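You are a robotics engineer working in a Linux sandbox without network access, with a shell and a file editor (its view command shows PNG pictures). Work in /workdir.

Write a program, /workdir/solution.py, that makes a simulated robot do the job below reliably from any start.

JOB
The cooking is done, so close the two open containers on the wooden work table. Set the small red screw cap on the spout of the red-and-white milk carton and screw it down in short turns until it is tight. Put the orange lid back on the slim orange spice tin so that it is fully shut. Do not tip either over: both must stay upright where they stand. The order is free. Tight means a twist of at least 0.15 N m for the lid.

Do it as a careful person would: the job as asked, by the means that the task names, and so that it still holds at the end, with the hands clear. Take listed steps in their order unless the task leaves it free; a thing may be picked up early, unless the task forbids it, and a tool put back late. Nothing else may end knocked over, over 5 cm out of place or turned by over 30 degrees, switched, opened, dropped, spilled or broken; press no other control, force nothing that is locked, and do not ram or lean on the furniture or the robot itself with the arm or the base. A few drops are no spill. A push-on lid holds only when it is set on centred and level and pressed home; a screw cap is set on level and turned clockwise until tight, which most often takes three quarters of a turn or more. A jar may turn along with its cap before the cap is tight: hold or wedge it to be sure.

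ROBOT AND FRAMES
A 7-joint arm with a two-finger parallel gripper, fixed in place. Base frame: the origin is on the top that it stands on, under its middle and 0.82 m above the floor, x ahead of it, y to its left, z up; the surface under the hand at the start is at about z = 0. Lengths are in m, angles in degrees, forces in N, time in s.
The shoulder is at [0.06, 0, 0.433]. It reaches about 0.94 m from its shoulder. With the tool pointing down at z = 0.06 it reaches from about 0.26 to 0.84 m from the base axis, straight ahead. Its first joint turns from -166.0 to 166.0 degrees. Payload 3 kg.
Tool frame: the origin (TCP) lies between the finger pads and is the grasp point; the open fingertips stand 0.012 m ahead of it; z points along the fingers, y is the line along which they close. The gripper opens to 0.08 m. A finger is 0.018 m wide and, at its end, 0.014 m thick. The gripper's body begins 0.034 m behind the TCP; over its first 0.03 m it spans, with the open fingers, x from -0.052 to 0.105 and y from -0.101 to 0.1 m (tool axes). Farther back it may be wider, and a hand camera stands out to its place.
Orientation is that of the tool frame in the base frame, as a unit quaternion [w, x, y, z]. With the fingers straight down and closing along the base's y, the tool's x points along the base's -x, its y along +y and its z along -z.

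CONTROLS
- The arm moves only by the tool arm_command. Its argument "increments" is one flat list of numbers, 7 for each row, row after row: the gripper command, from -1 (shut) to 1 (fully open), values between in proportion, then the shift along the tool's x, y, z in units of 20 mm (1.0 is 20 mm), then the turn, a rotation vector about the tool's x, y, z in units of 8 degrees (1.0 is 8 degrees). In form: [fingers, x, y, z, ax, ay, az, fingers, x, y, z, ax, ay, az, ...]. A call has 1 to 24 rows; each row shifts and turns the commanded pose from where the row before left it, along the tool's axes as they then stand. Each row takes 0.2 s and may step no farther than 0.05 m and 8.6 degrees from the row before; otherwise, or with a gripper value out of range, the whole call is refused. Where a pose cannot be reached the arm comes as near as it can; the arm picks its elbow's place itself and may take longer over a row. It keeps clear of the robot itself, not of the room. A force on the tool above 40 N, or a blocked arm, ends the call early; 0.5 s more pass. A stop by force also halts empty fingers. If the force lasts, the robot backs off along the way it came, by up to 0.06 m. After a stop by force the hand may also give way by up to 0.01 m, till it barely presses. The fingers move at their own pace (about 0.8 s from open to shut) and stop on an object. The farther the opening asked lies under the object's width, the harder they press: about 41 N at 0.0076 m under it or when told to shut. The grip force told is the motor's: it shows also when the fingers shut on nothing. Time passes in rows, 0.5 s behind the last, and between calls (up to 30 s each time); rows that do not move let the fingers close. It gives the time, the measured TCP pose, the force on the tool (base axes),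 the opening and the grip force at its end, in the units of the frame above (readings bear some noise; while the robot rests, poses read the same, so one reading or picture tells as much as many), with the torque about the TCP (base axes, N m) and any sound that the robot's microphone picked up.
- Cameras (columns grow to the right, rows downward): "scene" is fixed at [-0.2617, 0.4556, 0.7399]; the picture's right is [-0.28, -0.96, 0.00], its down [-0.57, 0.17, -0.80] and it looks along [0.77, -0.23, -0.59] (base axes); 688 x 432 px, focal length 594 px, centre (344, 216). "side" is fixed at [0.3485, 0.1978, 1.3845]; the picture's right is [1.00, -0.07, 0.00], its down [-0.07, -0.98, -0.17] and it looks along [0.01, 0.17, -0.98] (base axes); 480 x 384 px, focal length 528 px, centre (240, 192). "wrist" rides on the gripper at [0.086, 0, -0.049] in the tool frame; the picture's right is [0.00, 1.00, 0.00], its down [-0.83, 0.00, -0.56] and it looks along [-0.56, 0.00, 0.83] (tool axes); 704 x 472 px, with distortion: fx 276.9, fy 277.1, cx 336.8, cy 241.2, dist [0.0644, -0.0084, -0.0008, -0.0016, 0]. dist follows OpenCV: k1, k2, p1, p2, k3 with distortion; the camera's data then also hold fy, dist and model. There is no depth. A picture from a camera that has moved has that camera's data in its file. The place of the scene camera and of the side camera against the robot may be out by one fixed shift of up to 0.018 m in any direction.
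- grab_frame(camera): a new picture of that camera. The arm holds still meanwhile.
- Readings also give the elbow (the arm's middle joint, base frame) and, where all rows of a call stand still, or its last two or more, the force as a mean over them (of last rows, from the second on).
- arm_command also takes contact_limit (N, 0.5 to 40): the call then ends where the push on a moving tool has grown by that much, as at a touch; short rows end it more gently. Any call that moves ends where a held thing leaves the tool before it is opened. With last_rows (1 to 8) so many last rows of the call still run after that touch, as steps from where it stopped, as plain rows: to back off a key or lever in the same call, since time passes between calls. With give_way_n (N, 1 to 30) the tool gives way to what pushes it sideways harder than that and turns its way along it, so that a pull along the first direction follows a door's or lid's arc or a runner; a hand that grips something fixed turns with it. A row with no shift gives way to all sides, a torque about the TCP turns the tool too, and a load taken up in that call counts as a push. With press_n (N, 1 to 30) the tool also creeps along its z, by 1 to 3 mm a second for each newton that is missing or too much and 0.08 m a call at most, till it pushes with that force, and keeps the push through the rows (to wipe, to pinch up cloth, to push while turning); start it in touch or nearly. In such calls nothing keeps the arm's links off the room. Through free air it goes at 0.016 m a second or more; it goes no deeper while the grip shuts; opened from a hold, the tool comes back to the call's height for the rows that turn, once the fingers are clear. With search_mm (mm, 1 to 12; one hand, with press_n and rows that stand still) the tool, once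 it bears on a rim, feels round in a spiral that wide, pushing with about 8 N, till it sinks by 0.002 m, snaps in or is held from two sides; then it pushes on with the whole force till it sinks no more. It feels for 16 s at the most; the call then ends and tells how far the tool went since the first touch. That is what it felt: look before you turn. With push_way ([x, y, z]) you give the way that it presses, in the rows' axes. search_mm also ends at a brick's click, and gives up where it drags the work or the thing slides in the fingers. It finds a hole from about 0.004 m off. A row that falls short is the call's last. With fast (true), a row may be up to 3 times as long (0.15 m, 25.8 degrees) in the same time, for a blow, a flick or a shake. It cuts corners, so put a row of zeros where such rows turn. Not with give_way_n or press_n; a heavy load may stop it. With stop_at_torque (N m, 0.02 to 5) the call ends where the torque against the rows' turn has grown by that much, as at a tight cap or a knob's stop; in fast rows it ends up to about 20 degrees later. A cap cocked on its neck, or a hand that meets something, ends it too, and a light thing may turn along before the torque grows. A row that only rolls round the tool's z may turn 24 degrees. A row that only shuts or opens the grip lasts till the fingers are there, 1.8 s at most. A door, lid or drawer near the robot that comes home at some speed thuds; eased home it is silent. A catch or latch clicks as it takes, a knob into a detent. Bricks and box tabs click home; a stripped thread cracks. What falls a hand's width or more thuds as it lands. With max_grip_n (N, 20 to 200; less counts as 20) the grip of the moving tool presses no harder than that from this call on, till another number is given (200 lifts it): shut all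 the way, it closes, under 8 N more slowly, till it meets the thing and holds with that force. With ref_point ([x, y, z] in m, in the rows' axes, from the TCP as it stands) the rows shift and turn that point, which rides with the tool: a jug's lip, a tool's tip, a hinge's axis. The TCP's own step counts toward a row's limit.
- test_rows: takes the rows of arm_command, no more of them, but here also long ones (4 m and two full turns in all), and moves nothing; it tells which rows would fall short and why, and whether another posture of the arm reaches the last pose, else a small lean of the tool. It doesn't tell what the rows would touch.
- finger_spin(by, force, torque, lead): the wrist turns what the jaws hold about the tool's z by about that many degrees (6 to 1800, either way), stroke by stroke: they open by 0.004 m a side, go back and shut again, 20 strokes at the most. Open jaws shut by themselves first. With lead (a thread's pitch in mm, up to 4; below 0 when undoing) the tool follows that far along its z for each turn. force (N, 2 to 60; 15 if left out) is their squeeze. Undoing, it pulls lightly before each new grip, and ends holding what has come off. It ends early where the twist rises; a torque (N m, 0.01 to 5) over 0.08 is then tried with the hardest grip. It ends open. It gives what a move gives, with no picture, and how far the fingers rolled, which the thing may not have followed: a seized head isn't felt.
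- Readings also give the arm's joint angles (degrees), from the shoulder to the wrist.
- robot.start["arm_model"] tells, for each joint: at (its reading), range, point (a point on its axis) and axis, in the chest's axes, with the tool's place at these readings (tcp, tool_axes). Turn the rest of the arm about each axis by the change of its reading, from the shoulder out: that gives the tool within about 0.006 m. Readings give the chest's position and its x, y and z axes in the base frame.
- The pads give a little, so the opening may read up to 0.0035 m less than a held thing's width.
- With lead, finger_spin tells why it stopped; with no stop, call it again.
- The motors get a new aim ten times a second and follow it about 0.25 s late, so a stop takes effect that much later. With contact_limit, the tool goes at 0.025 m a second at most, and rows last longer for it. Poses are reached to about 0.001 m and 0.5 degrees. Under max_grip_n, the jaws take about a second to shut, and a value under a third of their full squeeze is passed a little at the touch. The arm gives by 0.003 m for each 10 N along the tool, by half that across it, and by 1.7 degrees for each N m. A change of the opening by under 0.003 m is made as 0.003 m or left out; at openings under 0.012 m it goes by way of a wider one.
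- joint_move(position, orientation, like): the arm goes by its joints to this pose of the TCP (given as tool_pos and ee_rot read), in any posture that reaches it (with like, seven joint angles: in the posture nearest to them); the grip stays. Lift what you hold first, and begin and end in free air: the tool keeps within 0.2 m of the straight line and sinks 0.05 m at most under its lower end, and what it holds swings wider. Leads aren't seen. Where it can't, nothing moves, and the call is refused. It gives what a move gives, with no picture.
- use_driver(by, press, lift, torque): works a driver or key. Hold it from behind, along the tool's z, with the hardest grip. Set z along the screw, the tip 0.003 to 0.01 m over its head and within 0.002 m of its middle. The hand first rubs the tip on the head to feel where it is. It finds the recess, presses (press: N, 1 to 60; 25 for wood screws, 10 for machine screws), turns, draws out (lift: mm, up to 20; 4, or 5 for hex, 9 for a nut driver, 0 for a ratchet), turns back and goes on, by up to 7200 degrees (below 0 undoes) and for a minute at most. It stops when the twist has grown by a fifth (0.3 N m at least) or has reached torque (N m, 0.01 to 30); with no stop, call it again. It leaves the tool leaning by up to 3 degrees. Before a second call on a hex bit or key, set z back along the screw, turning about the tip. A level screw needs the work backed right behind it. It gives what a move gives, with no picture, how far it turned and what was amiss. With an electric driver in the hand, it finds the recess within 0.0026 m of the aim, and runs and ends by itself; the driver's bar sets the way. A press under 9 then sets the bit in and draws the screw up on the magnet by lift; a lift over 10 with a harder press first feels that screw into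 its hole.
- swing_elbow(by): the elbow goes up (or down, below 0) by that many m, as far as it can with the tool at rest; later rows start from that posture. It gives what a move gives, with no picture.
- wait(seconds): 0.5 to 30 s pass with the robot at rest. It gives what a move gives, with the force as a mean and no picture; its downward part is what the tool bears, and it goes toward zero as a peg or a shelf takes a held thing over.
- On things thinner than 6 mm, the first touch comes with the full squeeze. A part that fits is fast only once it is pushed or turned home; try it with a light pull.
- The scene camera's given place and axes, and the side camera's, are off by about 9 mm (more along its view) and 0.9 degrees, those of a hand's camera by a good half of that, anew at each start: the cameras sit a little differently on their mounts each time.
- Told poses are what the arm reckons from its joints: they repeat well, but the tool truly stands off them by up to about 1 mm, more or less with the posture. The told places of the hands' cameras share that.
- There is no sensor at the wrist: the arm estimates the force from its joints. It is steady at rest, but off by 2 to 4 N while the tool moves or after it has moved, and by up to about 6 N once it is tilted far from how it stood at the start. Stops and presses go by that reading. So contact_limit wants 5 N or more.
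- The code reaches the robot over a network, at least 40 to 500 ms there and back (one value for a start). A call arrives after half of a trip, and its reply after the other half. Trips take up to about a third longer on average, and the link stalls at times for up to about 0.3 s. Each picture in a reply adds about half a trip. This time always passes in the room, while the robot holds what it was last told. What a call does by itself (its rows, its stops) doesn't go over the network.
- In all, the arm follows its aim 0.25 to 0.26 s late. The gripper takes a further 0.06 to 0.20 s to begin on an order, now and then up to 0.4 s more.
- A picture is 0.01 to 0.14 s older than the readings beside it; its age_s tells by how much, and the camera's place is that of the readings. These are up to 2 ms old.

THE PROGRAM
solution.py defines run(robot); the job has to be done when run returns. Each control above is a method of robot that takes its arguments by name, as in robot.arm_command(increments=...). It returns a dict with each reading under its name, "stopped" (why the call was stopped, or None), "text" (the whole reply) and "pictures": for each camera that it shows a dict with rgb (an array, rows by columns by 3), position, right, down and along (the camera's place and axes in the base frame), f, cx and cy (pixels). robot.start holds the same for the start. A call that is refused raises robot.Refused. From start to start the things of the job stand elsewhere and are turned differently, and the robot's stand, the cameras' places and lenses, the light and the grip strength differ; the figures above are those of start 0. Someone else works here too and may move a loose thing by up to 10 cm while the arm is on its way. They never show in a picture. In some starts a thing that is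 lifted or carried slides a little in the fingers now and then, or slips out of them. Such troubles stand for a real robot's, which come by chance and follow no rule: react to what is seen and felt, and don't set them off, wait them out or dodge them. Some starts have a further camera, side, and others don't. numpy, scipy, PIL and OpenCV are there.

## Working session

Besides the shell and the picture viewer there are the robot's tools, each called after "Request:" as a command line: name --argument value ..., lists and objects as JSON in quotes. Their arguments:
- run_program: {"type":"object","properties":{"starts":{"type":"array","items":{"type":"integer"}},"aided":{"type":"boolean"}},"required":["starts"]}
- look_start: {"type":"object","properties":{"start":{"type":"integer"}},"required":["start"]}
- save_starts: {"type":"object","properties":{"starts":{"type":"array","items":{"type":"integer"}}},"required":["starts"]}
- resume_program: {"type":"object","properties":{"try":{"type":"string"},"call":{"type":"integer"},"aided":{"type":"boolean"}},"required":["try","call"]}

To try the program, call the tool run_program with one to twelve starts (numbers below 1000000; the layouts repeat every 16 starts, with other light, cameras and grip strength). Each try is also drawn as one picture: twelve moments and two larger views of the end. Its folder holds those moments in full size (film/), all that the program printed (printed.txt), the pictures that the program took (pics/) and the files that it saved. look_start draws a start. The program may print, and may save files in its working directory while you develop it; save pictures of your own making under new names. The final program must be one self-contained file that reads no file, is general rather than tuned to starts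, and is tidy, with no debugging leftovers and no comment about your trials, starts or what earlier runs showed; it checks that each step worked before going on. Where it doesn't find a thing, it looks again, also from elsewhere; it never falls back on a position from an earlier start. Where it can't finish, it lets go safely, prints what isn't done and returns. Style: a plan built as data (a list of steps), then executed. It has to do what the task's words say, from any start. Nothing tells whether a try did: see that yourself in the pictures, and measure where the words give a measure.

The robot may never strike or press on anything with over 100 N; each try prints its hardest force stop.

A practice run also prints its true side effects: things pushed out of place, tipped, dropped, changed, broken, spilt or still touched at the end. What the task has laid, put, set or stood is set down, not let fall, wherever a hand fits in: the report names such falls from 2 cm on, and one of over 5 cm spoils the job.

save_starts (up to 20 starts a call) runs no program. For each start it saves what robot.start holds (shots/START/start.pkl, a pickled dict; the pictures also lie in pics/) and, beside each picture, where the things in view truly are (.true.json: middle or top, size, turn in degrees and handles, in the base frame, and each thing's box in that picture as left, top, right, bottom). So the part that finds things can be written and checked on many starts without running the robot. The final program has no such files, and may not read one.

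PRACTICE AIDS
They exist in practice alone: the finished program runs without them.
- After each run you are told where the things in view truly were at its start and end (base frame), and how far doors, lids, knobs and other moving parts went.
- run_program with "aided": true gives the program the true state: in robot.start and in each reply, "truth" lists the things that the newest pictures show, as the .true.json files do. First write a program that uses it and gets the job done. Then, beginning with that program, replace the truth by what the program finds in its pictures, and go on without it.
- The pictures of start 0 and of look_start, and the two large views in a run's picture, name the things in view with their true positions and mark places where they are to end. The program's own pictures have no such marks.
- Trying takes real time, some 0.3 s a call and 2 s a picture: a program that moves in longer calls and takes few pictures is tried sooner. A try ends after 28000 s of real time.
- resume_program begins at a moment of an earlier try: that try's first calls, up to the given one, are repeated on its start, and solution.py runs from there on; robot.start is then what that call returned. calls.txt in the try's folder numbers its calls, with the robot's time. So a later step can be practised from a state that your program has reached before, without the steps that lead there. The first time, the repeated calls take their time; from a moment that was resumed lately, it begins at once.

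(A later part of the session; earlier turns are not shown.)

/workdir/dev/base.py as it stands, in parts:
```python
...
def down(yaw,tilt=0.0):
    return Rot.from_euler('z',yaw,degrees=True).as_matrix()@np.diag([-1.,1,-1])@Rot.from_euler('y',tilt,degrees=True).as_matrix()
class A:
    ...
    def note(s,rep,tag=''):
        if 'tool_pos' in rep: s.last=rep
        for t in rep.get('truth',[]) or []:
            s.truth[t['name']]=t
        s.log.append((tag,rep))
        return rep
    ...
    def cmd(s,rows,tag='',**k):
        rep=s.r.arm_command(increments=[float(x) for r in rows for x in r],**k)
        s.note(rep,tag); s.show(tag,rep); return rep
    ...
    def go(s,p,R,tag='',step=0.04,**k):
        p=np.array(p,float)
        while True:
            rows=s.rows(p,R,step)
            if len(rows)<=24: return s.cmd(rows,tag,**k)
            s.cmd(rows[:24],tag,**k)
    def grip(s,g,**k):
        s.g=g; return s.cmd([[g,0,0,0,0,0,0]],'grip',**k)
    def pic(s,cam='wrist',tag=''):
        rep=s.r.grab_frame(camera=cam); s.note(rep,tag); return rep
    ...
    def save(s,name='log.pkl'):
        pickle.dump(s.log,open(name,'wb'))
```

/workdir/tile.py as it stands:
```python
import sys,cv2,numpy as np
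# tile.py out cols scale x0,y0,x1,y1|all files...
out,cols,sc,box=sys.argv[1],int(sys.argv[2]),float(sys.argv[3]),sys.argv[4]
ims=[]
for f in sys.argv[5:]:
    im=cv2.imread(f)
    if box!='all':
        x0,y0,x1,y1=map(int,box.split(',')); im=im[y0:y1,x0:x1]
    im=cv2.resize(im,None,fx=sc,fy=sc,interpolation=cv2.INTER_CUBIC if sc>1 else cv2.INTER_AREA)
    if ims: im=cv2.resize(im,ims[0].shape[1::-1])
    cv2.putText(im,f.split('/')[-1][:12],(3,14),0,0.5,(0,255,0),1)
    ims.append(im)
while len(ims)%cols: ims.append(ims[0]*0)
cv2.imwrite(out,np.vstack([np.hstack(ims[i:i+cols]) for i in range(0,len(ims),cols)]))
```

Request:
resume_program --try "runs/003_start2" --call 26 --aided true

```text
start 2: the program ran to its end; ended at 83 s after 42 calls; force stops 0; side effects: milk/cap is still touched; picture: runs/004_start2/film.png
truly, at the start (base frame, m): milk carton middle [0.506, 0.337, 0.099], turned -120.0 degrees; cinnamon tin middle [0.619, 0.479, 0.054], turned 134.0 degrees; glazed bowl middle [0.47, 0.166, 0.025], turned -42.0 degrees; lid middle [0.375, 0.262, 0.006], turned 135.0 degrees; green-banded coffee cup middle [0.574, 0.239, 0.029], turned 165.0 degrees; unshelled almond middle [0.366, 0.082, 0.015], turned -131.0 degrees; unshelled almond middle [0.389, 0.06, 0.015], turned -137.0 degrees; unshelled almond middle [0.418, 0.034, 0.015], turned -135.0 degrees; unshelled almond middle [0.331, 0.048, 0.015], turned -131.0 degrees; unshelled almond middle [0.358, 0.024, 0.015], turned -145.0 degrees; almond basket middle [0.357, 0.025, 0.015], turned -135.0 degrees; coffee mill wheel middle [0.633, -0.082, 0.183], turned to 0.0 degrees (shut 0.0, open 360.0); unshelled almond middle [0.38, -0.001, 0.015], turned -131.0 degrees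; unshelled almond middle [0.299, 0.017, 0.015], turned -126.0 degrees; unshelled almond middle [0.325, -0.009, 0.015], turned -143.0 degrees; cinnamon tin lid middle [0.453, 0.481, 0.007], turned 135.0 degrees
truly, at the end (base frame, m): milk carton middle [0.51, 0.339, 0.099], turned -166.0 degrees; cinnamon tin middle [0.619, 0.479, 0.054], turned 134.0 degrees; lid middle [0.51, 0.339, 0.196], turned 178.0 degrees; green-banded coffee cup middle [0.574, 0.239, 0.029], turned 165.0 degrees; chocolate box middle [0.689, 0.385, 0.05], turned -127.0 degrees; cinnamon tin lid middle [0.453, 0.481, 0.007], turned 135.0 degrees; glazed bowl middle [0.47, 0.166, 0.025], turned -42.0 degrees; noodle box middle [0.781, 0.463, 0.06], turned -141.0 degrees; unshelled almond middle [0.366, 0.082, 0.015], turned -131.0 degrees; brass weight middle [0.788, 0.244, 0.014], turned -135.0 degrees; unshelled almond middle [0.389, 0.06, 0.015], turned -137.0 degrees; brass weight middle [0.813, 0.269, 0.018], turned -135.0 degrees; unshelled almond middle [0.418, 0.034, 0.015], turned -135.0 degrees; brass weight middle [0.845, 0.301, 0.022], turned -135.0 degrees; unshelled almond middle [0.331, 0.048, 0.015], turned -131.0 degrees; unshelled almond middle [0.358, 0.024, 0.015], turned -145.0 degrees
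truly, parts that move: coffee mill wheel turns from 0 (shut) to 360 (open) degrees: 0 at the start, 0 to 0 on the way, 0 at the end
-0.02, 0.04, -0.08] w 0.0262 32.8 yaw -1.7 None []
      lid [0.509, 0.34, 0.197] -90.0 1 milk [0.507, 0.339, 0.099] -121.0 1 rel 31.0
turn t 63.2 p [0.5084, 0.3403, 0.207] F [-5.5, -1.1, 19.5] T [-0.08, -0.11, -0.11] w 0.0262 32.7 yaw -9.9 None []
      lid [0.509, 0.339, 0.197] -98.0 1 milk [0.508, 0.339, 0.099] -122.0 1 rel 24.0
turn t 65.0 p [0.5086, 0.3403, 0.207] F [-3.9, -0.1, 19.9] T [-0.29, -0.05, 0.02] w 0.0262 32.7 yaw -17.9 None []
      lid [0.509, 0.339, 0.197] -106.0 1 milk [0.508, 0.339, 0.099] -122.0 1 rel 16.0
turn t 66.6 p [0.5082, 0.3405, 0.2068] F [-5.2, -1.9, 20.8] T [0.05, -0.02, -0.05] w 0.0262 32.8 yaw -25.8 None []
      lid [0.509, 0.339, 0.197] -114.0 1 milk [0.508, 0.339, 0.099] -123.0 1 rel 9.0
turn t 68.6 p [0.5073, 0.3412, 0.2063] F [-5.1, 0.4, 19.9] T [-0.03, -0.26, -0.02] w 0.0262 33.2 yaw -33.8 None []
      lid [0.508, 0.34, 0.196] -122.0 0 milk [0.507, 0.34, 0.099] -126.0 0 rel 4.0
turn t 70.2 p [0.5086, 0.3416, 0.2065] F [0.1, 2.8, 17.2] T [0.03, -0.08, 0.0] w 0.0262 33.6 yaw -41.7 None []
      lid [0.509, 0.341, 0.196] -129.0 0 milk [0.509, 0.341, 0.099] -132.0 0 rel 3.0
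turn t 71.9 p [0.509, 0.3419, 0.2063] F [-2.0, 2.7, 20.2] T [-0.09, -0.23, 0.2] w 0.0262 32.7 yaw -49.5 None []
      lid [0.51, 0.341, 0.196] -137.0 0 milk [0.51, 0.341, 0.099] -133.0 0 rel -4.0
turn t 73.6 p [0.5101, 0.3408, 0.2061] F [-0.6, 0.5, 19.5] T [0.02, -0.22, 0.1] w 0.0262 32.7 yaw -57.5 None []
      lid [0.511, 0.34, 0.196] -145.0 0 milk [0.511, 0.34, 0.099] -136.0 0 rel -9.0
turn t 75.2 p [0.51, 0.3406, 0.206] F [0.4, 1.1, 20.2] T [-0.09, 0.06, 0.17] w 0.0262 32.9 yaw -65.6 None []
      lid [0.511, 0.34, 0.196] -153.0 0 milk [0.511, 0.34, 0.099] -137.0 0 rel -16.0
turn t 77.0 p [0.5097, 0.3403, 0.2063] F [0.4, 0.8, 21.7] T [-0.06, -0.02, 0.25] w 0.0262 33.0 yaw -73.3 None []
      lid [0.51, 0.339, 0.196] -160.0 0 milk [0.51, 0.339, 0.099] -144.0 0 rel -16.0
turn t 78.6 p [0.5093, 0.3406, 0.2062] F [0.4, -1.1, 19.3] T [-0.02, 0.05, 0.24] w 0.0262 33.5 yaw -81.6 None []
      lid [0.51, 0.34, 0.196] -168.0 0 milk [0.509, 0.34, 0.099] -152.0 0 rel -16.0
turn t 80.3 p [0.5099, 0.3405, 0.2063] F [1.3, 3.1, 17.6] T [-0.16, -0.09, 0.05] w 0.0262 33.2 yaw -89.6 None []
      lid [0.51, 0.34, 0.196] -175.0 0 milk [0.51, 0.34, 0.099] -160.0 0 rel -15.0
turn t 82.0 p [0.5095, 0.3402, 0.206] F [-0.8, 0.7, 21.1] T [-0.11, 0.0, 0.18] w 0.0262 32.6 yaw -97.4 None []
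      lid [0.51, 0.339, 0.196] 178.0 0 milk [0.51, 0.339, 0.099] -166.0 0 rel -16.0
```

```bash
cd /workdir; cat $(ls -d runs/* | tail -1)/printed.txt
```

```text
grip t 39.8 p [0.507, 0.3386, 0.2098] F [-3.5, -1.1, 8.5] T [-0.09, -0.14, -0.07] w 0.0262 32.5 yaw 30.1 None []
press t 41.6 p [0.5081, 0.3395, 0.2097] F [-4.5, -2.4, 19.4] T [-0.07, 0.01, -0.09] w 0.0262 32.4 yaw 30.1 None []
      lid [0.508, 0.338, 0.199] 134.0 1 milk [0.507, 0.338, 0.099] -120.0 1 rel 254.0
turn t 44.1 p [0.5075, 0.3396, 0.209] F [-4.0, -4.0, 18.9] T [-0.09, 0.21, -0.08] w 0.0262 33.0 yaw -17.8 None []
      lid [0.507, 0.339, 0.199] 85.0 0 milk [0.506, 0.338, 0.099] -121.0 0 rel 206.0
turn t 46.6 p [0.5083, 0.3395, 0.2086] F [-4.8, -1.4, 19.9] T [-0.13, 0.11, -0.09] w 0.0262 32.3 yaw -65.9 None []
      lid [0.508, 0.34, 0.198] 37.0 1 milk [0.507, 0.339, 0.099] -121.0 1 rel 158.0
press t 48.9 p [0.5069, 0.3385, 0.2085] F [0.0, 1.4, 0.0] T [0.1, 0.09, -0.07] w 0.0262 32.8 yaw -65.9 None []
grip t 50.1 p [0.5071, 0.3386, 0.2084] F [-0.4, 1.4, 0.6] T [-0.03, 0.05, -0.08] w 0.0403 0.1 yaw -65.9 None []
back t 52.6 p [0.5074, 0.3381, 0.2086] F [-0.2, 0.6, 0.0] T [-0.16, -0.08, 0.02] w 0.0403 0.0 yaw 126.3 None []
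grip t 54.0 p [0.5066, 0.3384, 0.2085] F [-1.1, 0.4, 1.0] T [-0.17, 0.0, -0.01] w 0.0262 32.8 yaw 125.7 None []
press t 55.8 p [0.5074, 0.3394, 0.2087] F [-5.4, -0.5, 19.0] T [-0.41, 0.11, -0.06] w 0.0262 33.5 yaw 125.7 None []
      lid [0.507, 0.339, 0.198] 37.0 0 milk [0.507, 0.338, 0.099] -121.0 1 rel 158.0
turn t 58.6 p [0.5076, 0.3401, 0.2076] F [-4.9, -1.8, 17.6] T [0.02, 0.16, -0.15] w 0.0262 32.4 yaw 62.1 None []
      lid [0.508, 0.339, 0.198] -26.0 1 milk [0.507, 0.339, 0.099] -121.0 1 rel 95.0
turn t 61.5 p [0.508, 0.3406, 0.2068] F [-4.1, -1.7, 19.7] T [-0.02, 0.04, -0.08] w 0.0262 32.8 yaw -1.7 None []
      lid [0.509, 0.34, 0.197] -90.0 1 milk [0.507, 0.339, 0.099] -121.0 1 rel 31.0
turn t 63.2 p [0.5084, 0.3403, 0.207] F [-5.5, -1.1, 19.5] T [-0.08, -0.11, -0.11] w 0.0262 32.7 yaw -9.9 None []
      lid [0.509, 0.339, 0.197] -98.0 1 milk [0.508, 0.339, 0.099] -122.0 1 rel 24.0
turn t 65.0 p [0.5086, 0.3403, 0.207] F [-3.9, -0.1, 19.9] T [-0.29, -0.05, 0.02] w 0.0262 32.7 yaw -17.9 None []
      lid [0.509, 0.339, 0.197] -106.0 1 milk [0.508, 0.339, 0.099] -122.0 1 rel 16.0
turn t 66.6 p [0.5082, 0.3405, 0.2068] F [-5.2, -1.9, 20.8] T [0.05, -0.02, -0.05] w 0.0262 32.8 yaw -25.8 None []
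      lid [0.509, 0.339, 0.197] -114.0 1 milk [0.508, 0.339, 0.099] -123.0 1 rel 9.0
turn t 68.6 p [0.5073, 0.3412, 0.2063] F [-5.1, 0.4, 19.9] T [-0.03, -0.26, -0.02] w 0.0262 33.2 yaw -33.8 None []
      lid [0.508, 0.34, 0.196] -122.0 0 milk [0.507, 0.34, 0.099] -126.0 0 rel 4.0
turn t 70.2 p [0.5086, 0.3416, 0.2065] F [0.1, 2.8, 17.2] T [0.03, -0.08, 0.0] w 0.0262 33.6 yaw -41.7 None []
      lid [0.509, 0.341, 0.196] -129.0 0 milk [0.509, 0.341, 0.099] -132.0 0 rel 3.0
turn t 71.9 p [0.509, 0.3419, 0.2063] F [-2.0, 2.7, 20.2] T [-0.09, -0.23, 0.2] w 0.0262 32.7 yaw -49.5 None []
      lid [0.51, 0.341, 0.196] -137.0 0 milk [0.51, 0.341, 0.099] -133.0 0 rel -4.0
turn t 73.6 p [0.5101, 0.3408, 0.2061] F [-0.6, 0.5, 19.5] T [0.02, -0.22, 0.1] w 0.0262 32.7 yaw -57.5 None []
      lid [0.511, 0.34, 0.196] -145.0 0 milk [0.511, 0.34, 0.099] -136.0 0 rel -9.0
turn t 75.2 p [0.51, 0.3406, 0.206] F [0.4, 1.1, 20.2] T [-0.09, 0.06, 0.17] w 0.0262 32.9 yaw -65.6 None []
      lid [0.511, 0.34, 0.196] -153.0 0 milk [0.511, 0.34, 0.099] -137.0 0 rel -16.0
turn t 77.0 p [0.5097, 0.3403, 0.2063] F [0.4, 0.8, 21.7] T [-0.06, -0.02, 0.25] w 0.0262 33.0 yaw -73.3 None []
      lid [0.51, 0.339, 0.196] -160.0 0 milk [0.51, 0.339, 0.099] -144.0 0 rel -16.0
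turn t 78.6 p [0.5093, 0.3406, 0.2062] F [0.4, -1.1, 19.3] T [-0.02, 0.05, 0.24] w 0.0262 33.5 yaw -81.6 None []
      lid [0.51, 0.34, 0.196] -168.0 0 milk [0.509, 0.34, 0.099] -152.0 0 rel -16.0
turn t 80.3 p [0.5099, 0.3405, 0.2063] F [1.3, 3.1, 17.6] T [-0.16, -0.09, 0.05] w 0.0262 33.2 yaw -89.6 None []
      lid [0.51, 0.34, 0.196] -175.0 0 milk [0.51, 0.34, 0.099] -160.0 0 rel -15.0
turn t 82.0 p [0.5095, 0.3402, 0.206] F [-0.8, 0.7, 21.1] T [-0.11, 0.0, 0.18] w 0.0262 32.6 yaw -97.4 None []
      lid [0.51, 0.339, 0.196] 178.0 0 milk [0.51, 0.339, 0.099] -166.0 0 rel -16.0
```

```bash
cd /workdir; cat > dev/e4.py <<'E'
def run(robot):
    a=A(robot); a.g=-1
    a.note(robot.wait(seconds=0.5))
    def show(tag,rep):
        print(tag,'t',rep['t'],'p',rep['tool_pos'],'F',rep['wrist_force'],'T',rep['torque'],'w',rep['gripper_width'],rep['gripper_force'],'yaw %.1f'%a.yaw,rep['stopped'],[ (k,v) for k,v in rep.items() if k not in ('stopped', 'text', 't', 'tool_pos', 'ee_rot', 'wrist_force', 'torque', 'gripper_width', 'gripper_force', 'joint angles', 'elbow', "joints allow a turn about the tool's z of", 'chest position', 'chest axes', 'truth', 'pictures')])
    a.show=show
    def T(n1='lid',n2='milk carton'):
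        a.pic(); l,m=a.truth[n1],a.truth[n2]
        print('      lid',l['centre'],l['yaw'],l['tilt'],'on',m['centre'],m['yaw'],m['tilt'],'rel',(l['yaw']-m['yaw']+90)%360-90)
    p0=a.p
    a.grip(-1)
    a.cmd([[-1,0,0,0,0,0,0]]*5,'press',press_n=25); T()
    for i in range(2):
        d=a.R.T@(p0-a.p); a.cmd([[-1,d[0]/.02,d[1]/.02,0,0,0,0],[-1,0,0,0,0,0,0]],'corr',press_n=25)
    T()
    for i in range(4):
        r=a.cmd([[-1,0,0,0,0,0,0.5]]*14,'turn',press_n=25,stop_at_torque=0.25); T()
        if r['stopped']: 
            for k in range(4): show('w',a.note(robot.wait(seconds=0.5)))
    a.cmd([[-1,0,0,0,0,0,0]]*5,'press',press_n=1)
    a.grip(1); T()
    a.go(a.p+[0,0,0.05],a.R,'up'); T()
    c=np.array([0.453,0.481,0.007]); m=np.array([0.619,0.479,0.054])
    R=down(45)
    a.go([c[0],c[1],0.28],R); 
    a.go([m[0],m[1],0.28],R); a.go([m[0],m[1],0.16],R); a.pic()
    a.go([m[0],m[1],0.28],R);a.go([c[0],c[1],0.28],R);
    R=down(135); a.go([c[0],c[1],0.28],R);
    a.go([c[0],c[1],0.06],R); a.pic()
    for i in range(3): a.go([c[0],c[1],0.0145],R,'down',step=0.01)
    a.pic()
    a.grip(-1,max_grip_n=25); T('cinnamon tin lid','cinnamon tin')
    a.go([c[0],c[1],0.28],R);R=down(45);a.go([m[0],m[1],0.28],R)
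    for i in range(3): a.go([m[0],m[1],0.135],R,'over')
    T('cinnamon tin lid','cinnamon tin')
    a.save()
E
cat dev/base.py dev/e4.py > solution.py; sed -n 26,40p runs/004_start2/calls.txt
```

```text
26 37.1 s arm_command
27 38.4 s wait
28 39.8 s arm_command
29 41.6 s arm_command
30 42.0 s grab_frame
31 44.1 s arm_command
32 44.4 s grab_frame
33 46.6 s arm_command
34 46.9 s grab_frame
35 48.9 s arm_command
36 50.1 s arm_command
37 52.6 s arm_command
38 54.0 s arm_command
39 55.8 s arm_command
40 56.1 s grab_frame
```

Request:
resume_program --try "runs/004_start2" --call 37 --aided true

```text
start 2: the program ran to its end; ended at 124 s after 45 calls; force stops 0; side effects: tin/cap is still touched; picture: runs/005_start2/film.png
truly, at the start (base frame, m): milk carton middle [0.506, 0.337, 0.099], turned -120.0 degrees; cinnamon tin middle [0.619, 0.479, 0.054], turned 134.0 degrees; glazed bowl middle [0.47, 0.166, 0.025], turned -42.0 degrees; lid middle [0.375, 0.262, 0.006], turned 135.0 degrees; green-banded coffee cup middle [0.574, 0.239, 0.029], turned 165.0 degrees; unshelled almond middle [0.366, 0.082, 0.015], turned -131.0 degrees; unshelled almond middle [0.389, 0.06, 0.015], turned -137.0 degrees; unshelled almond middle [0.418, 0.034, 0.015], turned -135.0 degrees; unshelled almond middle [0.331, 0.048, 0.015], turned -131.0 degrees; unshelled almond middle [0.358, 0.024, 0.015], turned -145.0 degrees; almond basket middle [0.357, 0.025, 0.015], turned -135.0 degrees; coffee mill wheel middle [0.633, -0.082, 0.183], turned to 0.0 degrees (shut 0.0, open 360.0); unshelled almond middle [0.38, -0.001, 0.015], turned -131.0 degrees; unshelled almond middle [0.299, 0.017, 0.015], turned -126.0 degrees; unshelled almond middle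 [0.325, -0.009, 0.015], turned -143.0 degrees; cinnamon tin lid middle [0.453, 0.481, 0.007], turned 135.0 degrees
truly, at the end (base frame, m): milk carton middle [0.508, 0.336, 0.099], turned -151.0 degrees; cinnamon tin middle [0.619, 0.479, 0.054], turned 134.0 degrees; cinnamon tin lid middle [0.62, 0.478, 0.127], turned 45.0 degrees; chocolate box middle [0.689, 0.385, 0.05], turned -127.0 degrees; noodle box middle [0.781, 0.463, 0.06], turned -141.0 degrees; lid middle [0.508, 0.336, 0.196], turned -167.0 degrees; green-banded coffee cup middle [0.574, 0.239, 0.029], turned 165.0 degrees; brass weight middle [0.813, 0.269, 0.018], turned -135.0 degrees; brass weight middle [0.845, 0.301, 0.022], turned -135.0 degrees; brass weight middle [0.788, 0.244, 0.014], turned -135.0 degrees; brass weight middle [0.884, 0.339, 0.03], turned -135.0 degrees; brass weight middle [0.93, 0.385, 0.038], turned -135.0 degrees; glazed bowl middle [0.47, 0.166, 0.025], turned -42.0 degrees
truly, parts that move: coffee mill wheel turns from 0 (shut) to 360 (open) degrees: 0 at the start, 0 to 0 on the way, 0 at the end
384, 0.2056] F [-1.5, 1.4, 0.9] T [-0.15, 0.07, 0.02] w 0.0262 33.4 yaw -78.4 None [('mean force', [-1.37, 1.35, 0.89])]
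grip t 87.6 p [0.5078, 0.3381, 0.2048] F [0.0, 0.5, 0.2] T [0.02, -0.01, 0.09] w 0.0798 0.0 yaw -78.4 None [('mean force', [-0.16, 0.81, 0.47])]
      lid [0.508, 0.336, 0.196] -167.0 0 on [0.508, 0.336, 0.099] -151.0 0 rel -16.0
up t 89.3 p [0.5077, 0.3381, 0.2554] F [0.4, -0.8, 0.2] T [0.09, 0.13, -0.09] w 0.0798 0.1 yaw -78.4 None []
      lid [0.508, 0.336, 0.196] -167.0 0 on [0.508, 0.336, 0.099] -151.0 0 rel -16.0
 t 93.8 p [0.4525, 0.4815, 0.2793] F [0.1, 1.2, -0.2] T [-0.08, 0.04, -0.08] w 0.0798 0.2 yaw 45.2 None []
 t 95.6 p [0.619, 0.4789, 0.2808] F [-1.3, 0.7, 0.6] T [-0.1, -0.22, -0.11] w 0.0798 0.0 yaw 45.2 None []
 t 97.2 p [0.62, 0.4789, 0.1599] F [0.0, -0.2, 0.6] T [0.02, -0.03, -0.09] w 0.0798 0.1 yaw 45.2 None []
 t 99.3 p [0.618, 0.4791, 0.2801] F [0.0, 0.0, -1.7] T [0.04, 0.03, -0.2] w 0.0798 0.0 yaw 44.7 None []
 t 101.1 p [0.453, 0.4803, 0.28] F [0.2, 1.4, -0.2] T [-0.04, 0.02, -0.03] w 0.0798 0.0 yaw 45.0 None []
 t 104.4 p [0.4533, 0.4815, 0.2795] F [-1.1, 1.4, 0.8] T [-0.15, -0.09, -0.06] w 0.0798 0.0 yaw 135.1 None []
 t 106.4 p [0.4548, 0.4817, 0.0596] F [-0.4, 0.9, -0.5] T [-0.15, 0.05, -0.14] w 0.0798 0.2 yaw 134.9 None []
down t 108.7 p [0.4523, 0.4804, 0.0151] F [0.8, 1.3, -0.2] T [-0.13, 0.12, -0.01] w 0.0798 0.0 yaw 134.9 None []
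down t 109.7 p [0.4526, 0.481, 0.0138] F [-0.8, 1.6, 0.3] T [-0.23, -0.13, -0.1] w 0.0798 0.1 yaw 135.3 None []
down t 110.7 p [0.4536, 0.4817, 0.0153] F [-0.2, 1.2, 0.4] T [-0.21, -0.08, -0.09] w 0.0798 0.0 yaw 134.8 None []
grip t 113.2 p [0.4536, 0.4818, 0.0152] F [-1.2, 0.8, -0.3] T [-0.1, -0.16, -0.1] w 0.0486 22.9 yaw 135.0 None [('mean force', [-0.8, 0.7, -0.34])]
      lid [0.453, 0.481, 0.007] 135.0 0 on [0.619, 0.479, 0.054] 134.0 0 rel 1.0
 t 115.9 p [0.4516, 0.48, 0.2791] F [0.3, 0.2, -0.9] T [-0.03, 0.03, -0.01] w 0.0486 22.7 yaw 135.0 None []
 t 119.2 p [0.6195, 0.4791, 0.2804] F [-0.5, 0.3, 0.1] T [-0.15, -0.13, -0.07] w 0.0486 22.3 yaw 45.3 None []
over t 120.9 p [0.6176, 0.4798, 0.1355] F [-0.8, 0.6, -0.9] T [-0.03, -0.03, -0.1] w 0.0486 22.6 yaw 44.9 None []
over t 122.0 p [0.6202, 0.4793, 0.1356] F [-0.7, 0.0, -1.4] T [-0.05, 0.05, -0.07] w 0.0486 22.9 yaw 44.9 None []
over t 123.0 p [0.6185, 0.4782, 0.1339] F [-0.2, 0.0, -1.6] T [0.0, -0.06, -0.06] w 0.0486 22.7 yaw 44.8 None []
      lid [0.62, 0.478, 0.126] 45.0 1 on [0.619, 0.479, 0.054] 134.0 0 rel -89.0
```

```bash
cd /workdir; head -32 $(ls -d runs/* | tail -1)/printed.txt; ls $(ls -d runs/* | tail -1)/pics/*png | tr '\n' ' '
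```

```text
grip t 55.3 p [0.5069, 0.3381, 0.2084] F [-1.3, -0.5, 0.2] T [-0.16, -0.06, 0.08] w 0.0262 32.4 yaw 126.0 None [('mean force', [-1.01, -0.36, -0.01])]
press t 57.1 p [0.5082, 0.3398, 0.2087] F [-5.3, -2.2, 24.9] T [-0.27, 0.14, -0.04] w 0.0262 32.6 yaw 126.0 None [('mean force', [-4.97, -2.1, 21.01])]
      lid [0.508, 0.34, 0.198] 37.0 1 on [0.507, 0.339, 0.099] -121.0 1 rel 158.0
corr t 58.8 p [0.5074, 0.3388, 0.2084] F [-5.7, -1.4, 24.7] T [-0.03, -0.08, -0.13] w 0.0262 33.4 yaw 126.0 None []
corr t 60.0 p [0.5071, 0.338, 0.2082] F [-5.5, -1.3, 25.3] T [0.08, -0.06, -0.12] w 0.0262 33.6 yaw 126.0 None []
      lid [0.507, 0.338, 0.198] 37.0 0 on [0.506, 0.338, 0.099] -121.0 0 rel 158.0
turn t 65.3 p [0.507, 0.3383, 0.2074] F [-5.4, -1.2, 24.8] T [-0.13, -0.16, -0.04] w 0.0262 32.7 yaw 69.9 None []
      lid [0.507, 0.338, 0.197] -20.0 0 on [0.507, 0.338, 0.099] -122.0 0 rel 102.0
turn t 69.8 p [0.5068, 0.3385, 0.2066] F [-4.0, -0.1, 24.4] T [-0.2, -0.16, -0.01] w 0.0262 33.1 yaw 14.0 None []
      lid [0.508, 0.338, 0.197] -76.0 1 on [0.507, 0.338, 0.099] -122.0 0 rel 46.0
turn t 73.8 p [0.5085, 0.3405, 0.2057] F [-0.3, 3.1, 23.9] T [-0.19, -0.02, -0.01] w 0.0262 33.8 yaw -41.5 None []
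      lid [0.509, 0.339, 0.196] -131.0 0 on [0.51, 0.339, 0.099] -130.0 0 rel -1.0
turn t 78.5 p [0.5075, 0.3384, 0.2056] F [-1.2, 0.7, 2.0] T [-0.18, 0.01, 0.03] w 0.0262 32.8 yaw -78.3 stopped in row 10: the torque grew by the amount asked; the commanded pose is now the measured one [('stopped in row 10', 'the torque grew by the amount asked; the commanded pose is now the measured one')]
      lid [0.508, 0.336, 0.196] -167.0 0 on [0.508, 0.336, 0.099] -151.0 0 rel -16.0
w t 80.3 p [0.5078, 0.3384, 0.2056] F [-1.7, 1.1, 0.9] T [-0.15, 0.04, 0.02] w 0.0262 33.1 yaw -78.4 None [('mean force', [-1.39, 1.19, 1.0])]
w t 81.6 p [0.5078, 0.3384, 0.2056] F [-1.5, 1.3, 1.1] T [-0.16, 0.06, 0.02] w 0.0262 32.5 yaw -78.4 None [('mean force', [-1.38, 1.3, 0.94])]
w t 82.9 p [0.5078, 0.3384, 0.2056] F [-1.5, 1.3, 1.0] T [-0.15, 0.06, 0.02] w 0.0262 32.8 yaw -78.4 None [('mean force', [-1.39, 1.36, 0.91])]
w t 84.2 p [0.5078, 0.3384, 0.2056] F [-1.3, 1.3, 0.9] T [-0.16, 0.08, 0.02] w 0.0262 33.2 yaw -78.4 None [('mean force', [-1.38, 1.35, 0.91])]
press t 86.0 p [0.5078, 0.3384, 0.2056] F [-1.5, 1.4, 0.9] T [-0.15, 0.07, 0.02] w 0.0262 33.4 yaw -78.4 None [('mean force', [-1.37, 1.35, 0.89])]
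grip t 87.6 p [0.5078, 0.3381, 0.2048] F [0.0, 0.5, 0.2] T [0.02, -0.01, 0.09] w 0.0798 0.0 yaw -78.4 None [('mean force', [-0.16, 0.81, 0.47])]
      lid [0.508, 0.336, 0.196] -167.0 0 on [0.508, 0.336, 0.099] -151.0 0 rel -16.0
up t 89.3 p [0.5077, 0.3381, 0.2554] F [0.4, -0.8, 0.2] T [0.09, 0.13, -0.09] w 0.0798 0.1 yaw -78.4 None []
      lid [0.508, 0.336, 0.196] -167.0 0 on [0.508, 0.336, 0.099] -151.0 0 rel -16.0
 t 93.8 p [0.4525, 0.4815, 0.2793] F [0.1, 1.2, -0.2] T [-0.08, 0.04, -0.08] w 0.0798 0.2 yaw 45.2 None []
 t 95.6 p [0.619, 0.4789, 0.2808] F [-1.3, 0.7, 0.6] T [-0.1, -0.22, -0.11] w 0.0798 0.0 yaw 45.2 None []
 t 97.2 p [0.62, 0.4789, 0.1599] F [0.0, -0.2, 0.6] T [0.02, -0.03, -0.09] w 0.0798 0.1 yaw 45.2 None []
 t 99.3 p [0.618, 0.4791, 0.2801] F [0.0, 0.0, -1.7] T [0.04, 0.03, -0.2] w 0.0798 0.0 yaw 44.7 None []
 t 101.1 p [0.453, 0.4803, 0.28] F [0.2, 1.4, -0.2] T [-0.04, 0.02, -0.03] w 0.0798 0.0 yaw 45.0 None []
 t 104.4 p [0.4533, 0.4815, 0.2795] F [-1.1, 1.4, 0.8] T [-0.15, -0.09, -0.06] w 0.0798 0.0 yaw 135.1 None []
 t 106.4 p [0.4548, 0.4817, 0.0596] F [-0.4, 0.9, -0.5] T [-0.15, 0.05, -0.14] w 0.0798 0.2 yaw 134.9 None []
down t 108.7 p [0.4523, 0.4804, 0.0151] F [0.8, 1.3, -0.2] T [-0.13, 0.12, -0.01] w 0.0798 0.0 yaw 134.9 None []
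down t 109.7 p [0.4526, 0.481, 0.0138] F [-0.8, 1.6, 0.3] T [-0.23, -0.13, -0.1] w 0.0798 0.1 yaw 135.3 None []
runs/005_start2/pics/054_wrist.png runs/005_start2/pics/058_wrist.png runs/005_start2/pics/061_wrist.png runs/005_start2/pics/063_wrist.png runs/005_start2/pics/066_wrist.png runs/005_start2/pics/068_wrist.png runs/005_start2/pics/077_wrist.png runs/005_start2/pics/079_wrist.png runs/005_start2/pics/084_wrist.png runs/005_start2/pics/091_wrist.png runs/005_start2/pics/095_wrist.png runs/005_start2/pics/098_wrist.png runs/005_start2/pics/105_wrist.png 
```

```bash
cd /workdir/runs/005_start2/pics; python3 /workdir/tile.py /workdir/v/a.png 3 1.6 190,150,490,450 077_wrist.png 079_wrist.png 084_wrist.png 091_wrist.png 098_wrist.png 105_wrist.png; cd /workdir;  cat > dev/e5.py <<'E'
def run(robot):
    a=A(robot); a.g=-1
    a.note(robot.wait(seconds=0.5))
    def show(tag,rep):
        print(tag,'t',rep['t'],'p',rep['tool_pos'],'F',rep['wrist_force'],'T',rep['torque'],'w',rep['gripper_width'],'q',rep['ee_rot'],rep['stopped'],[ (k,v) for k,v in rep.items() if k not in ('mean force','stopped', 'text', 't', 'tool_pos', 'ee_rot', 'wrist_force', 'torque', 'gripper_width', 'gripper_force', 'joint angles', 'elbow', "joints allow a turn about the tool's z of", 'chest position', 'chest axes', 'truth', 'pictures')])
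    def T(n1='cinnamon tin lid',n2='cinnamon tin'):
        r=a.pic(); l,m=a.truth[n1],a.truth[n2]
        print('      lid',l['centre'],l['foot_top_z'],l['tilt'],'on',m['centre'],m['tilt'],r['pictures']['wrist']['position'])
    a.show=lambda *x:None
    p0=a.p; c=np.zeros(3)
    R=a.R
    for d in [(0,0,0)]*2+[(.3,0,0)]*5+[(-.3,0,0)]*5+[(0,.3,0)]*4+[(0,-.3,0)]*4+[(1,0,0),(-1,0,0)]*2+[(0,0,2),(0,0,-2)]*3+[(0,0,10),(0,0,-10)]*3:
        d=np.array(d,float); c+=d
        a.cmd([[-1,*(R.T@d/20),0,0,0]]); print(c,np.round((a.p-p0)*1000,1),np.round((a.p-p0)*1000-c,1),np.round(Rot.from_matrix(a.R@R.T).as_rotvec(degrees=True),2))
    a.show=show
    T()
    a.go([0.618,0.479,0.125],R); T()
    a.cmd([[-1,0,0,0.1,0,0,0]]*10,'set',contact_limit=6); T()
    for f in (5,10,15,20,25,30):
        a.cmd([[-1,0,0,0,0,0,0]]*5,'press',press_n=f); T()
    a.save()
E
cat dev/base.py dev/e5.py > solution.py; tail -3 runs/005_start2/calls.txt
```

```text
80 122.0 s arm_command
81 123.0 s arm_command
82 123.3 s grab_frame
```

View /workdir/v/a.png

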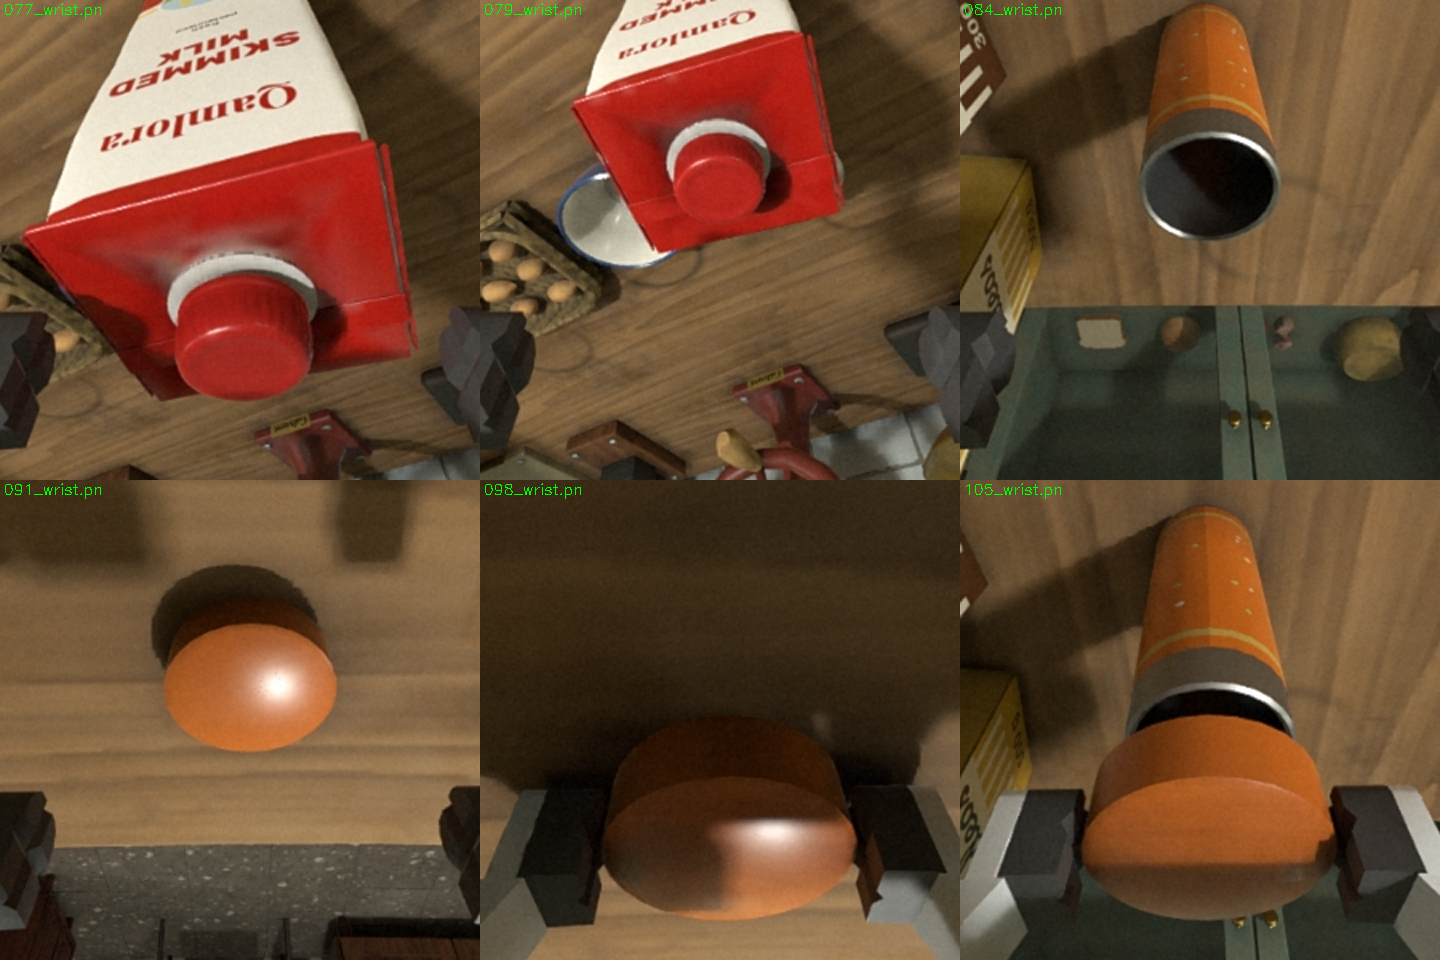

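Request:
resume_program --try "runs/005_start2" --call 81 --aided true

```text
start 2: the program ran to its end; ended at 180 s after 54 calls; force stops 0; side effects: tin/cap is still touched; picture: runs/006_start2/film.png
truly, at the start (base frame, m): milk carton middle [0.506, 0.337, 0.099], turned -120.0 degrees; cinnamon tin middle [0.619, 0.479, 0.054], turned 134.0 degrees; glazed bowl middle [0.47, 0.166, 0.025], turned -42.0 degrees; lid middle [0.375, 0.262, 0.006], turned 135.0 degrees; green-banded coffee cup middle [0.574, 0.239, 0.029], turned 165.0 degrees; unshelled almond middle [0.366, 0.082, 0.015], turned -131.0 degrees; unshelled almond middle [0.389, 0.06, 0.015], turned -137.0 degrees; unshelled almond middle [0.418, 0.034, 0.015], turned -135.0 degrees; unshelled almond middle [0.331, 0.048, 0.015], turned -131.0 degrees; unshelled almond middle [0.358, 0.024, 0.015], turned -145.0 degrees; almond basket middle [0.357, 0.025, 0.015], turned -135.0 degrees; coffee mill wheel middle [0.633, -0.082, 0.183], turned to 0.0 degrees (shut 0.0, open 360.0); unshelled almond middle [0.38, -0.001, 0.015], turned -131.0 degrees; unshelled almond middle [0.299, 0.017, 0.015], turned -126.0 degrees; unshelled almond middle [0.325, -0.009, 0.015], turned -143.0 degrees; cinnamon tin lid middle [0.453, 0.481, 0.007], turned 135.0 degrees
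truly, at the end (base frame, m): milk carton middle [0.508, 0.336, 0.099], turned -151.0 degrees; cinnamon tin middle [0.621, 0.481, 0.054], turned 134.0 degrees; cinnamon tin lid middle [0.622, 0.482, 0.103], turned 45.0 degrees; chocolate box middle [0.689, 0.385, 0.05], turned -127.0 degrees; noodle box middle [0.781, 0.463, 0.06], turned -141.0 degrees; lid middle [0.508, 0.336, 0.196], turned -167.0 degrees; green-banded coffee cup middle [0.574, 0.239, 0.029], turned 165.0 degrees; brass weight middle [0.845, 0.301, 0.022], turned -135.0 degrees; brass weight middle [0.813, 0.269, 0.018], turned -135.0 degrees; brass weight middle [0.788, 0.244, 0.014], turned -135.0 degrees; brass weight middle [0.884, 0.339, 0.03], turned -135.0 degrees; brass weight middle [0.93, 0.385, 0.038], turned -135.0 degrees; glazed bowl middle [0.47, 0.166, 0.025], turned -42.0 degrees
truly, parts that move: coffee mill wheel turns from 0 (shut) to 360 (open) degrees: 0 at the start, 0 to 0 on the way, 0 at the end
-0.3 -0.3  9.5] [-0.3 -0.3 -0.5] [-0.11 -0.04 -0.  ]
[-0. -0.  0.] [-0.3 -0.1  0.7] [-0.3 -0.1  0.7] [-0.11 -0.04 -0.  ]
[-0. -0. 10.] [-0.4 -0.4 10.4] [-0.4 -0.4  0.4] [-0.11 -0.04 -0.  ]
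[-0. -0.  0.] [0.2 0.2 1.3] [0.2 0.2 1.3] [ 0.04 -0.11  0.  ]
      lid [0.62, 0.478, 0.127] [0.12, 0.135] 1 on [0.619, 0.479, 0.054] 0 [0.5574 0.4178 0.1841]
 t 162.8 p [0.6171, 0.4786, 0.1248] F [-1.4, 0.7, -0.3] T [-0.09, -0.2, -0.08] w 0.0486 q [0.002, -0.382, 0.924, -0.002] None []
      lid [0.618, 0.478, 0.116] [0.108, 0.123] 1 on [0.619, 0.479, 0.054] 0 [0.5563 0.418  0.1726]
set t 166.0 p [0.6177, 0.4794, 0.1121] F [-1.0, 0.3, 1.2] T [-0.01, -0.03, -0.03] w 0.0486 q [0.001, -0.382, 0.924, -0.003] stopped in row 9: the force on the tool changed by as much as was asked; the commanded pose now lies on the row's line, as far along as the tool got [('stopped in row 9', "the force on the tool changed by as much as was asked; the commanded pose now lies on the row's line, as far along as the tool got")]
      lid [0.619, 0.479, 0.104] [0.097, 0.112] 1 on [0.619, 0.479, 0.054] 0 [0.5567 0.4191 0.1613]
press t 168.3 p [0.6176, 0.4792, 0.1119] F [0.2, 0.2, 3.6] T [0.06, 0.03, -0.06] w 0.0486 q [0.002, -0.381, 0.924, -0.001] None []
      lid [0.619, 0.479, 0.104] [0.097, 0.111] 1 on [0.619, 0.479, 0.054] 0 [0.5566 0.4187 0.1609]
press t 170.6 p [0.6184, 0.4797, 0.1106] F [-2.9, -1.1, 8.4] T [0.01, 0.04, -0.13] w 0.0486 q [0.002, -0.382, 0.924, -0.001] None [('heard', 'snap')]
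      lid [0.619, 0.48, 0.103] [0.096, 0.11] 0 on [0.619, 0.479, 0.054] 0 [0.5572 0.4188 0.1595]
press t 172.8 p [0.6192, 0.48, 0.1083] F [-3.6, -0.9, 13.9] T [-0.05, -0.1, -0.07] w 0.049 q [0.004, -0.382, 0.924, -0.001] None []
      lid [0.62, 0.48, 0.103] [0.096, 0.11] 1 on [0.62, 0.479, 0.054] 1 [0.5581 0.4194 0.1567]
press t 175.1 p [0.6201, 0.4813, 0.1075] F [-4.8, -2.2, 19.8] T [0.13, -0.18, -0.1] w 0.049 q [0.005, -0.382, 0.924, 0.001] None []
      lid [0.621, 0.481, 0.103] [0.096, 0.111] 1 on [0.62, 0.48, 0.054] 1 [0.5589 0.4202 0.1558]
press t 177.4 p [0.6203, 0.4814, 0.1074] F [-5.4, -2.3, 24.4] T [0.13, -0.17, -0.09] w 0.049 q [0.007, -0.382, 0.924, 0.002] None []
      lid [0.621, 0.481, 0.103] [0.096, 0.111] 1 on [0.62, 0.48, 0.054] 1 [0.559  0.4202 0.1552]
press t 179.7 p [0.6215, 0.4828, 0.1076] F [-4.8, -3.8, 30.4] T [0.01, -0.13, -0.11] w 0.049 q [0.009, -0.382, 0.924, 0.002] None []
      lid [0.622, 0.482, 0.103] [0.096, 0.111] 2 on [0.621, 0.481, 0.054] 2 [0.5598 0.4214 0.1552]
```

```bash
cd /workdir; head -42 $(ls -d runs/* | tail -1)/printed.txt
```

```text
[0. 0. 0.] [0. 0. 0.] [0. 0. 0.] [0. 0. 0.]
[0. 0. 0.] [0. 0. 0.] [0. 0. 0.] [0. 0. 0.]
[0.3 0.  0. ] [0. 0. 0.] [-0.3  0.   0. ] [0. 0. 0.]
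[0.6 0.  0. ] [0. 0. 0.] [-0.6  0.   0. ] [0. 0. 0.]
[0.9 0.  0. ] [ 0.7 -0.5  0.1] [-0.2 -0.5  0.1] [0. 0. 0.]
[1.2 0.  0. ] [1.2 0.2 1. ] [-0.   0.2  1. ] [0. 0. 0.]
[1.5 0.  0. ] [1.1 0.  0.7] [-0.4  0.   0.7] [0. 0. 0.]
[1.2 0.  0. ] [ 1.1 -0.1  0.7] [-0.1 -0.1  0.7] [0. 0. 0.]
[0.9 0.  0. ] [ 1.1 -0.1  0.7] [ 0.2 -0.1  0.7] [0. 0. 0.]
[0.6 0.  0. ] [1.1 0.  0.7] [0.5 0.  0.7] [0. 0. 0.]
[0.3 0.  0. ] [0.3 0.6 0.5] [-0.   0.6  0.5] [0. 0. 0.]
[-0.  0.  0.] [-0.4 -0.5  0.6] [-0.4 -0.5  0.6] [0. 0. 0.]
[-0.   0.3  0. ] [-0.3 -0.4  0.6] [-0.3 -0.7  0.6] [0. 0. 0.]
[-0.   0.6  0. ] [0.4 0.4 0.5] [ 0.4 -0.2  0.5] [0. 0. 0.]
[-0.   0.9  0. ] [-0.6  0.9  0.3] [-0.6 -0.   0.3] [ 0.   -0.   -0.15]
[-0.   1.2  0. ] [-0.5  1.   0.5] [-0.5 -0.2  0.5] [-0.11 -0.04 -0.  ]
[-0.   0.9  0. ] [-0.5  0.9  0.5] [-0.5 -0.   0.5] [-0.11 -0.04 -0.  ]
[-0.   0.6  0. ] [-0.5  0.9  0.5] [-0.5  0.3  0.5] [-0.11 -0.04 -0.  ]
[-0.   0.3  0. ] [0.4 0.4 0.6] [0.4 0.1 0.6] [-0.11 -0.04 -0.  ]
[-0. -0.  0.] [-0.4 -0.4  0.3] [-0.4 -0.4  0.3] [-0.11 -0.04 -0.  ]
[ 1. -0.  0.] [1.3 0.1 0.4] [0.3 0.1 0.4] [-0.11 -0.04 -0.  ]
[-0. -0.  0.] [-0.3 -0.5  0.2] [-0.3 -0.5  0.2] [-0.11 -0.04 -0.  ]
[ 1. -0.  0.] [ 1.3 -0.2  0.3] [ 0.3 -0.2  0.3] [-0.11 -0.04 -0.  ]
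[-0. -0.  0.] [0.3 0.4 0. ] [0.3 0.4 0. ] [-0.11 -0.04 -0.  ]
[-0. -0.  2.] [ 0.  -0.1  2.3] [ 0.  -0.1  0.3] [-0.11 -0.04 -0.  ]
[-0. -0.  0.] [0.1 0.2 0.3] [0.1 0.2 0.3] [-0.11 -0.04 -0.  ]
[-0. -0.  2.] [0.1 0.2 2.1] [0.1 0.2 0.1] [-0.11 -0.04 -0.  ]
[-0. -0.  0.] [0.1 0.1 0.2] [0.1 0.1 0.2] [-0.11 -0.04 -0.  ]
[-0. -0.  2.] [-0.1 -0.1  2.5] [-0.1 -0.1  0.5] [-0.11 -0.04 -0.  ]
[-0. -0.  0.] [0.1 0.1 0.9] [0.1 0.1 0.9] [-0.11 -0.04 -0.  ]
[-0. -0. 10.] [-0.1 -0.3  9.7] [-0.1 -0.3 -0.3] [-0.11 -0.04 -0.  ]
[-0. -0.  0.] [0.  0.  0.6] [0.  0.  0.6] [-0.11 -0.04 -0.  ]
[-0. -0. 10.] [-0.3 -0.3  9.5] [-0.3 -0.3 -0.5] [-0.11 -0.04 -0.  ]
[-0. -0.  0.] [-0.3 -0.1  0.7] [-0.3 -0.1  0.7] [-0.11 -0.04 -0.  ]
[-0. -0. 10.] [-0.4 -0.4 10.4] [-0.4 -0.4  0.4] [-0.11 -0.04 -0.  ]
[-0. -0.  0.] [0.2 0.2 1.3] [0.2 0.2 1.3] [ 0.04 -0.11  0.  ]
      lid [0.62, 0.478, 0.127] [0.12, 0.135] 1 on [0.619, 0.479, 0.054] 0 [0.5574 0.4178 0.1841]
 t 162.8 p [0.6171, 0.4786, 0.1248] F [-1.4, 0.7, -0.3] T [-0.09, -0.2, -0.08] w 0.0486 q [0.002, -0.382, 0.924, -0.002] None []
      lid [0.618, 0.478, 0.116] [0.108, 0.123] 1 on [0.619, 0.479, 0.054] 0 [0.5563 0.418  0.1726]
set t 166.0 p [0.6177, 0.4794, 0.1121] F [-1.0, 0.3, 1.2] T [-0.01, -0.03, -0.03] w 0.0486 q [0.001, -0.382, 0.924, -0.003] stopped in row 9: the force on the tool changed by as much as was asked; the commanded pose now lies on the row's line, as far along as the tool got [('stopped in row 9', "the force on the tool changed by as much as was asked; the commanded pose now lies on the row's line, as far along as the tool got")]
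      lid [0.619, 0.479, 0.104] [0.097, 0.112] 1 on [0.619, 0.479, 0.054] 0 [0.5567 0.4191 0.1613]
press t 168.3 p [0.6176, 0.4792, 0.1119] F [0.2, 0.2, 3.6] T [0.06, 0.03, -0.06] w 0.0486 q [0.002, -0.381, 0.924, -0.001] None []
```

```bash
cd /workdir; cat > dev/e6.py <<'E'
def run(robot):
    a=A(robot); a.show=lambda *x:None
    c=robot.start['pictures']['scene']
    print(c['position'],c['right'],c['down'],c['along'])
    al,dn,rt=c['along'],c['down'],c['right']
    P=c['position']+0.55*al+0.10*dn+0.05*rt
    print(P)
    a.go(a.p+[0,0,0.05],a.R)
    a.go([0.4,0.35,0.45],a.R)
    for x in (rt,-al,-rt,al):
        z=dn; R=np.c_[x,np.cross(z,x),z]
        U,_,V=np.linalg.svd(R); R=U@V
        q=Rot.from_matrix(R).as_quat()
        try:
            rep=robot.joint_move(position=P.tolist(),orientation=[q[3],q[0],q[1],q[2]]); a.note(rep); print(rep['tool_pos'],rep['joint angles'])
            a.pic('scene'); a.pic('wrist')
        except robot.Refused as e: print('ref',e)
    a.save()
E
cat dev/base.py dev/e6.py > solution.py
```

```text
(no output)
```

Request:
run_program --starts '[15]' --aided true

```text
start 15: the program ran to its end; ended at 18 s after 14 calls; force stops 0; side effects: none; picture: runs/007_start15/film.png
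truly, at the start (base frame, m): milk carton middle [0.317, 0.233, 0.099], turned -46.0 degrees; cinnamon tin middle [0.587, 0.511, 0.054], turned -31.0 degrees
truly, at the end (base frame, m): milk carton middle [0.317, 0.233, 0.099], turned -46.0 degrees; cinnamon tin middle [0.587, 0.511, 0.054], turned -31.0 degrees; unshelled almond middle [0.366, 0.082, 0.015], turned -131.0 degrees; unshelled almond middle [0.331, 0.048, 0.015], turned -131.0 degrees; unshelled almond middle [0.389, 0.06, 0.015], turned -137.0 degrees; unshelled almond middle [0.358, 0.024, 0.015], turned -145.0 degrees; almond basket middle [0.357, 0.025, 0.015], turned -135.0 degrees; unshelled almond middle [0.299, 0.017, 0.015], turned -126.0 degrees; unshelled almond middle [0.418, 0.034, 0.015], turned -135.0 degrees; unshelled almond middle [0.38, -0.001, 0.015], turned -131.0 degrees; unshelled almond middle [0.325, -0.009, 0.015], turned -143.0 degrees; unshelled almond middle [0.348, -0.036, 0.015], turned -143.0 degrees; glazed bowl middle [0.47, 0.166, 0.025], turned -42.0 degrees; lid middle [0.375, 0.262, 0.006], turned 135.0 degrees; small clay dish middle [0.226, -0.071, 0.015], turned 135.0 degrees; green-banded coffee cup middle [0.574, 0.239, 0.029], turned 165.0 degrees
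[ 0.2851 -0.4024  0.4774] [ 0.9998 -0.018   0.    ] [-0.0053 -0.2966 -0.955 ] [ 0.0172  0.9548 -0.2967]
[0.344  0.0922 0.2187]
[0.3439, 0.0928, 0.2187] [99.1, -72.6, -86.5, 162.1, -83.7, 91.7, -98.2]
[0.3439, 0.0924, 0.2187] [66.2, -15.1, -48.2, 166.7, -45.7, 39.8, -29.5]
[0.3441, 0.0918, 0.2185] [83.7, -23.4, -67.8, 165.3, -56.5, 47.5, 67.9]
[0.3441, 0.0924, 0.2187] [137.4, 42.6, -93.1, 166.5, 48.3, 41.0, 85.8]
```

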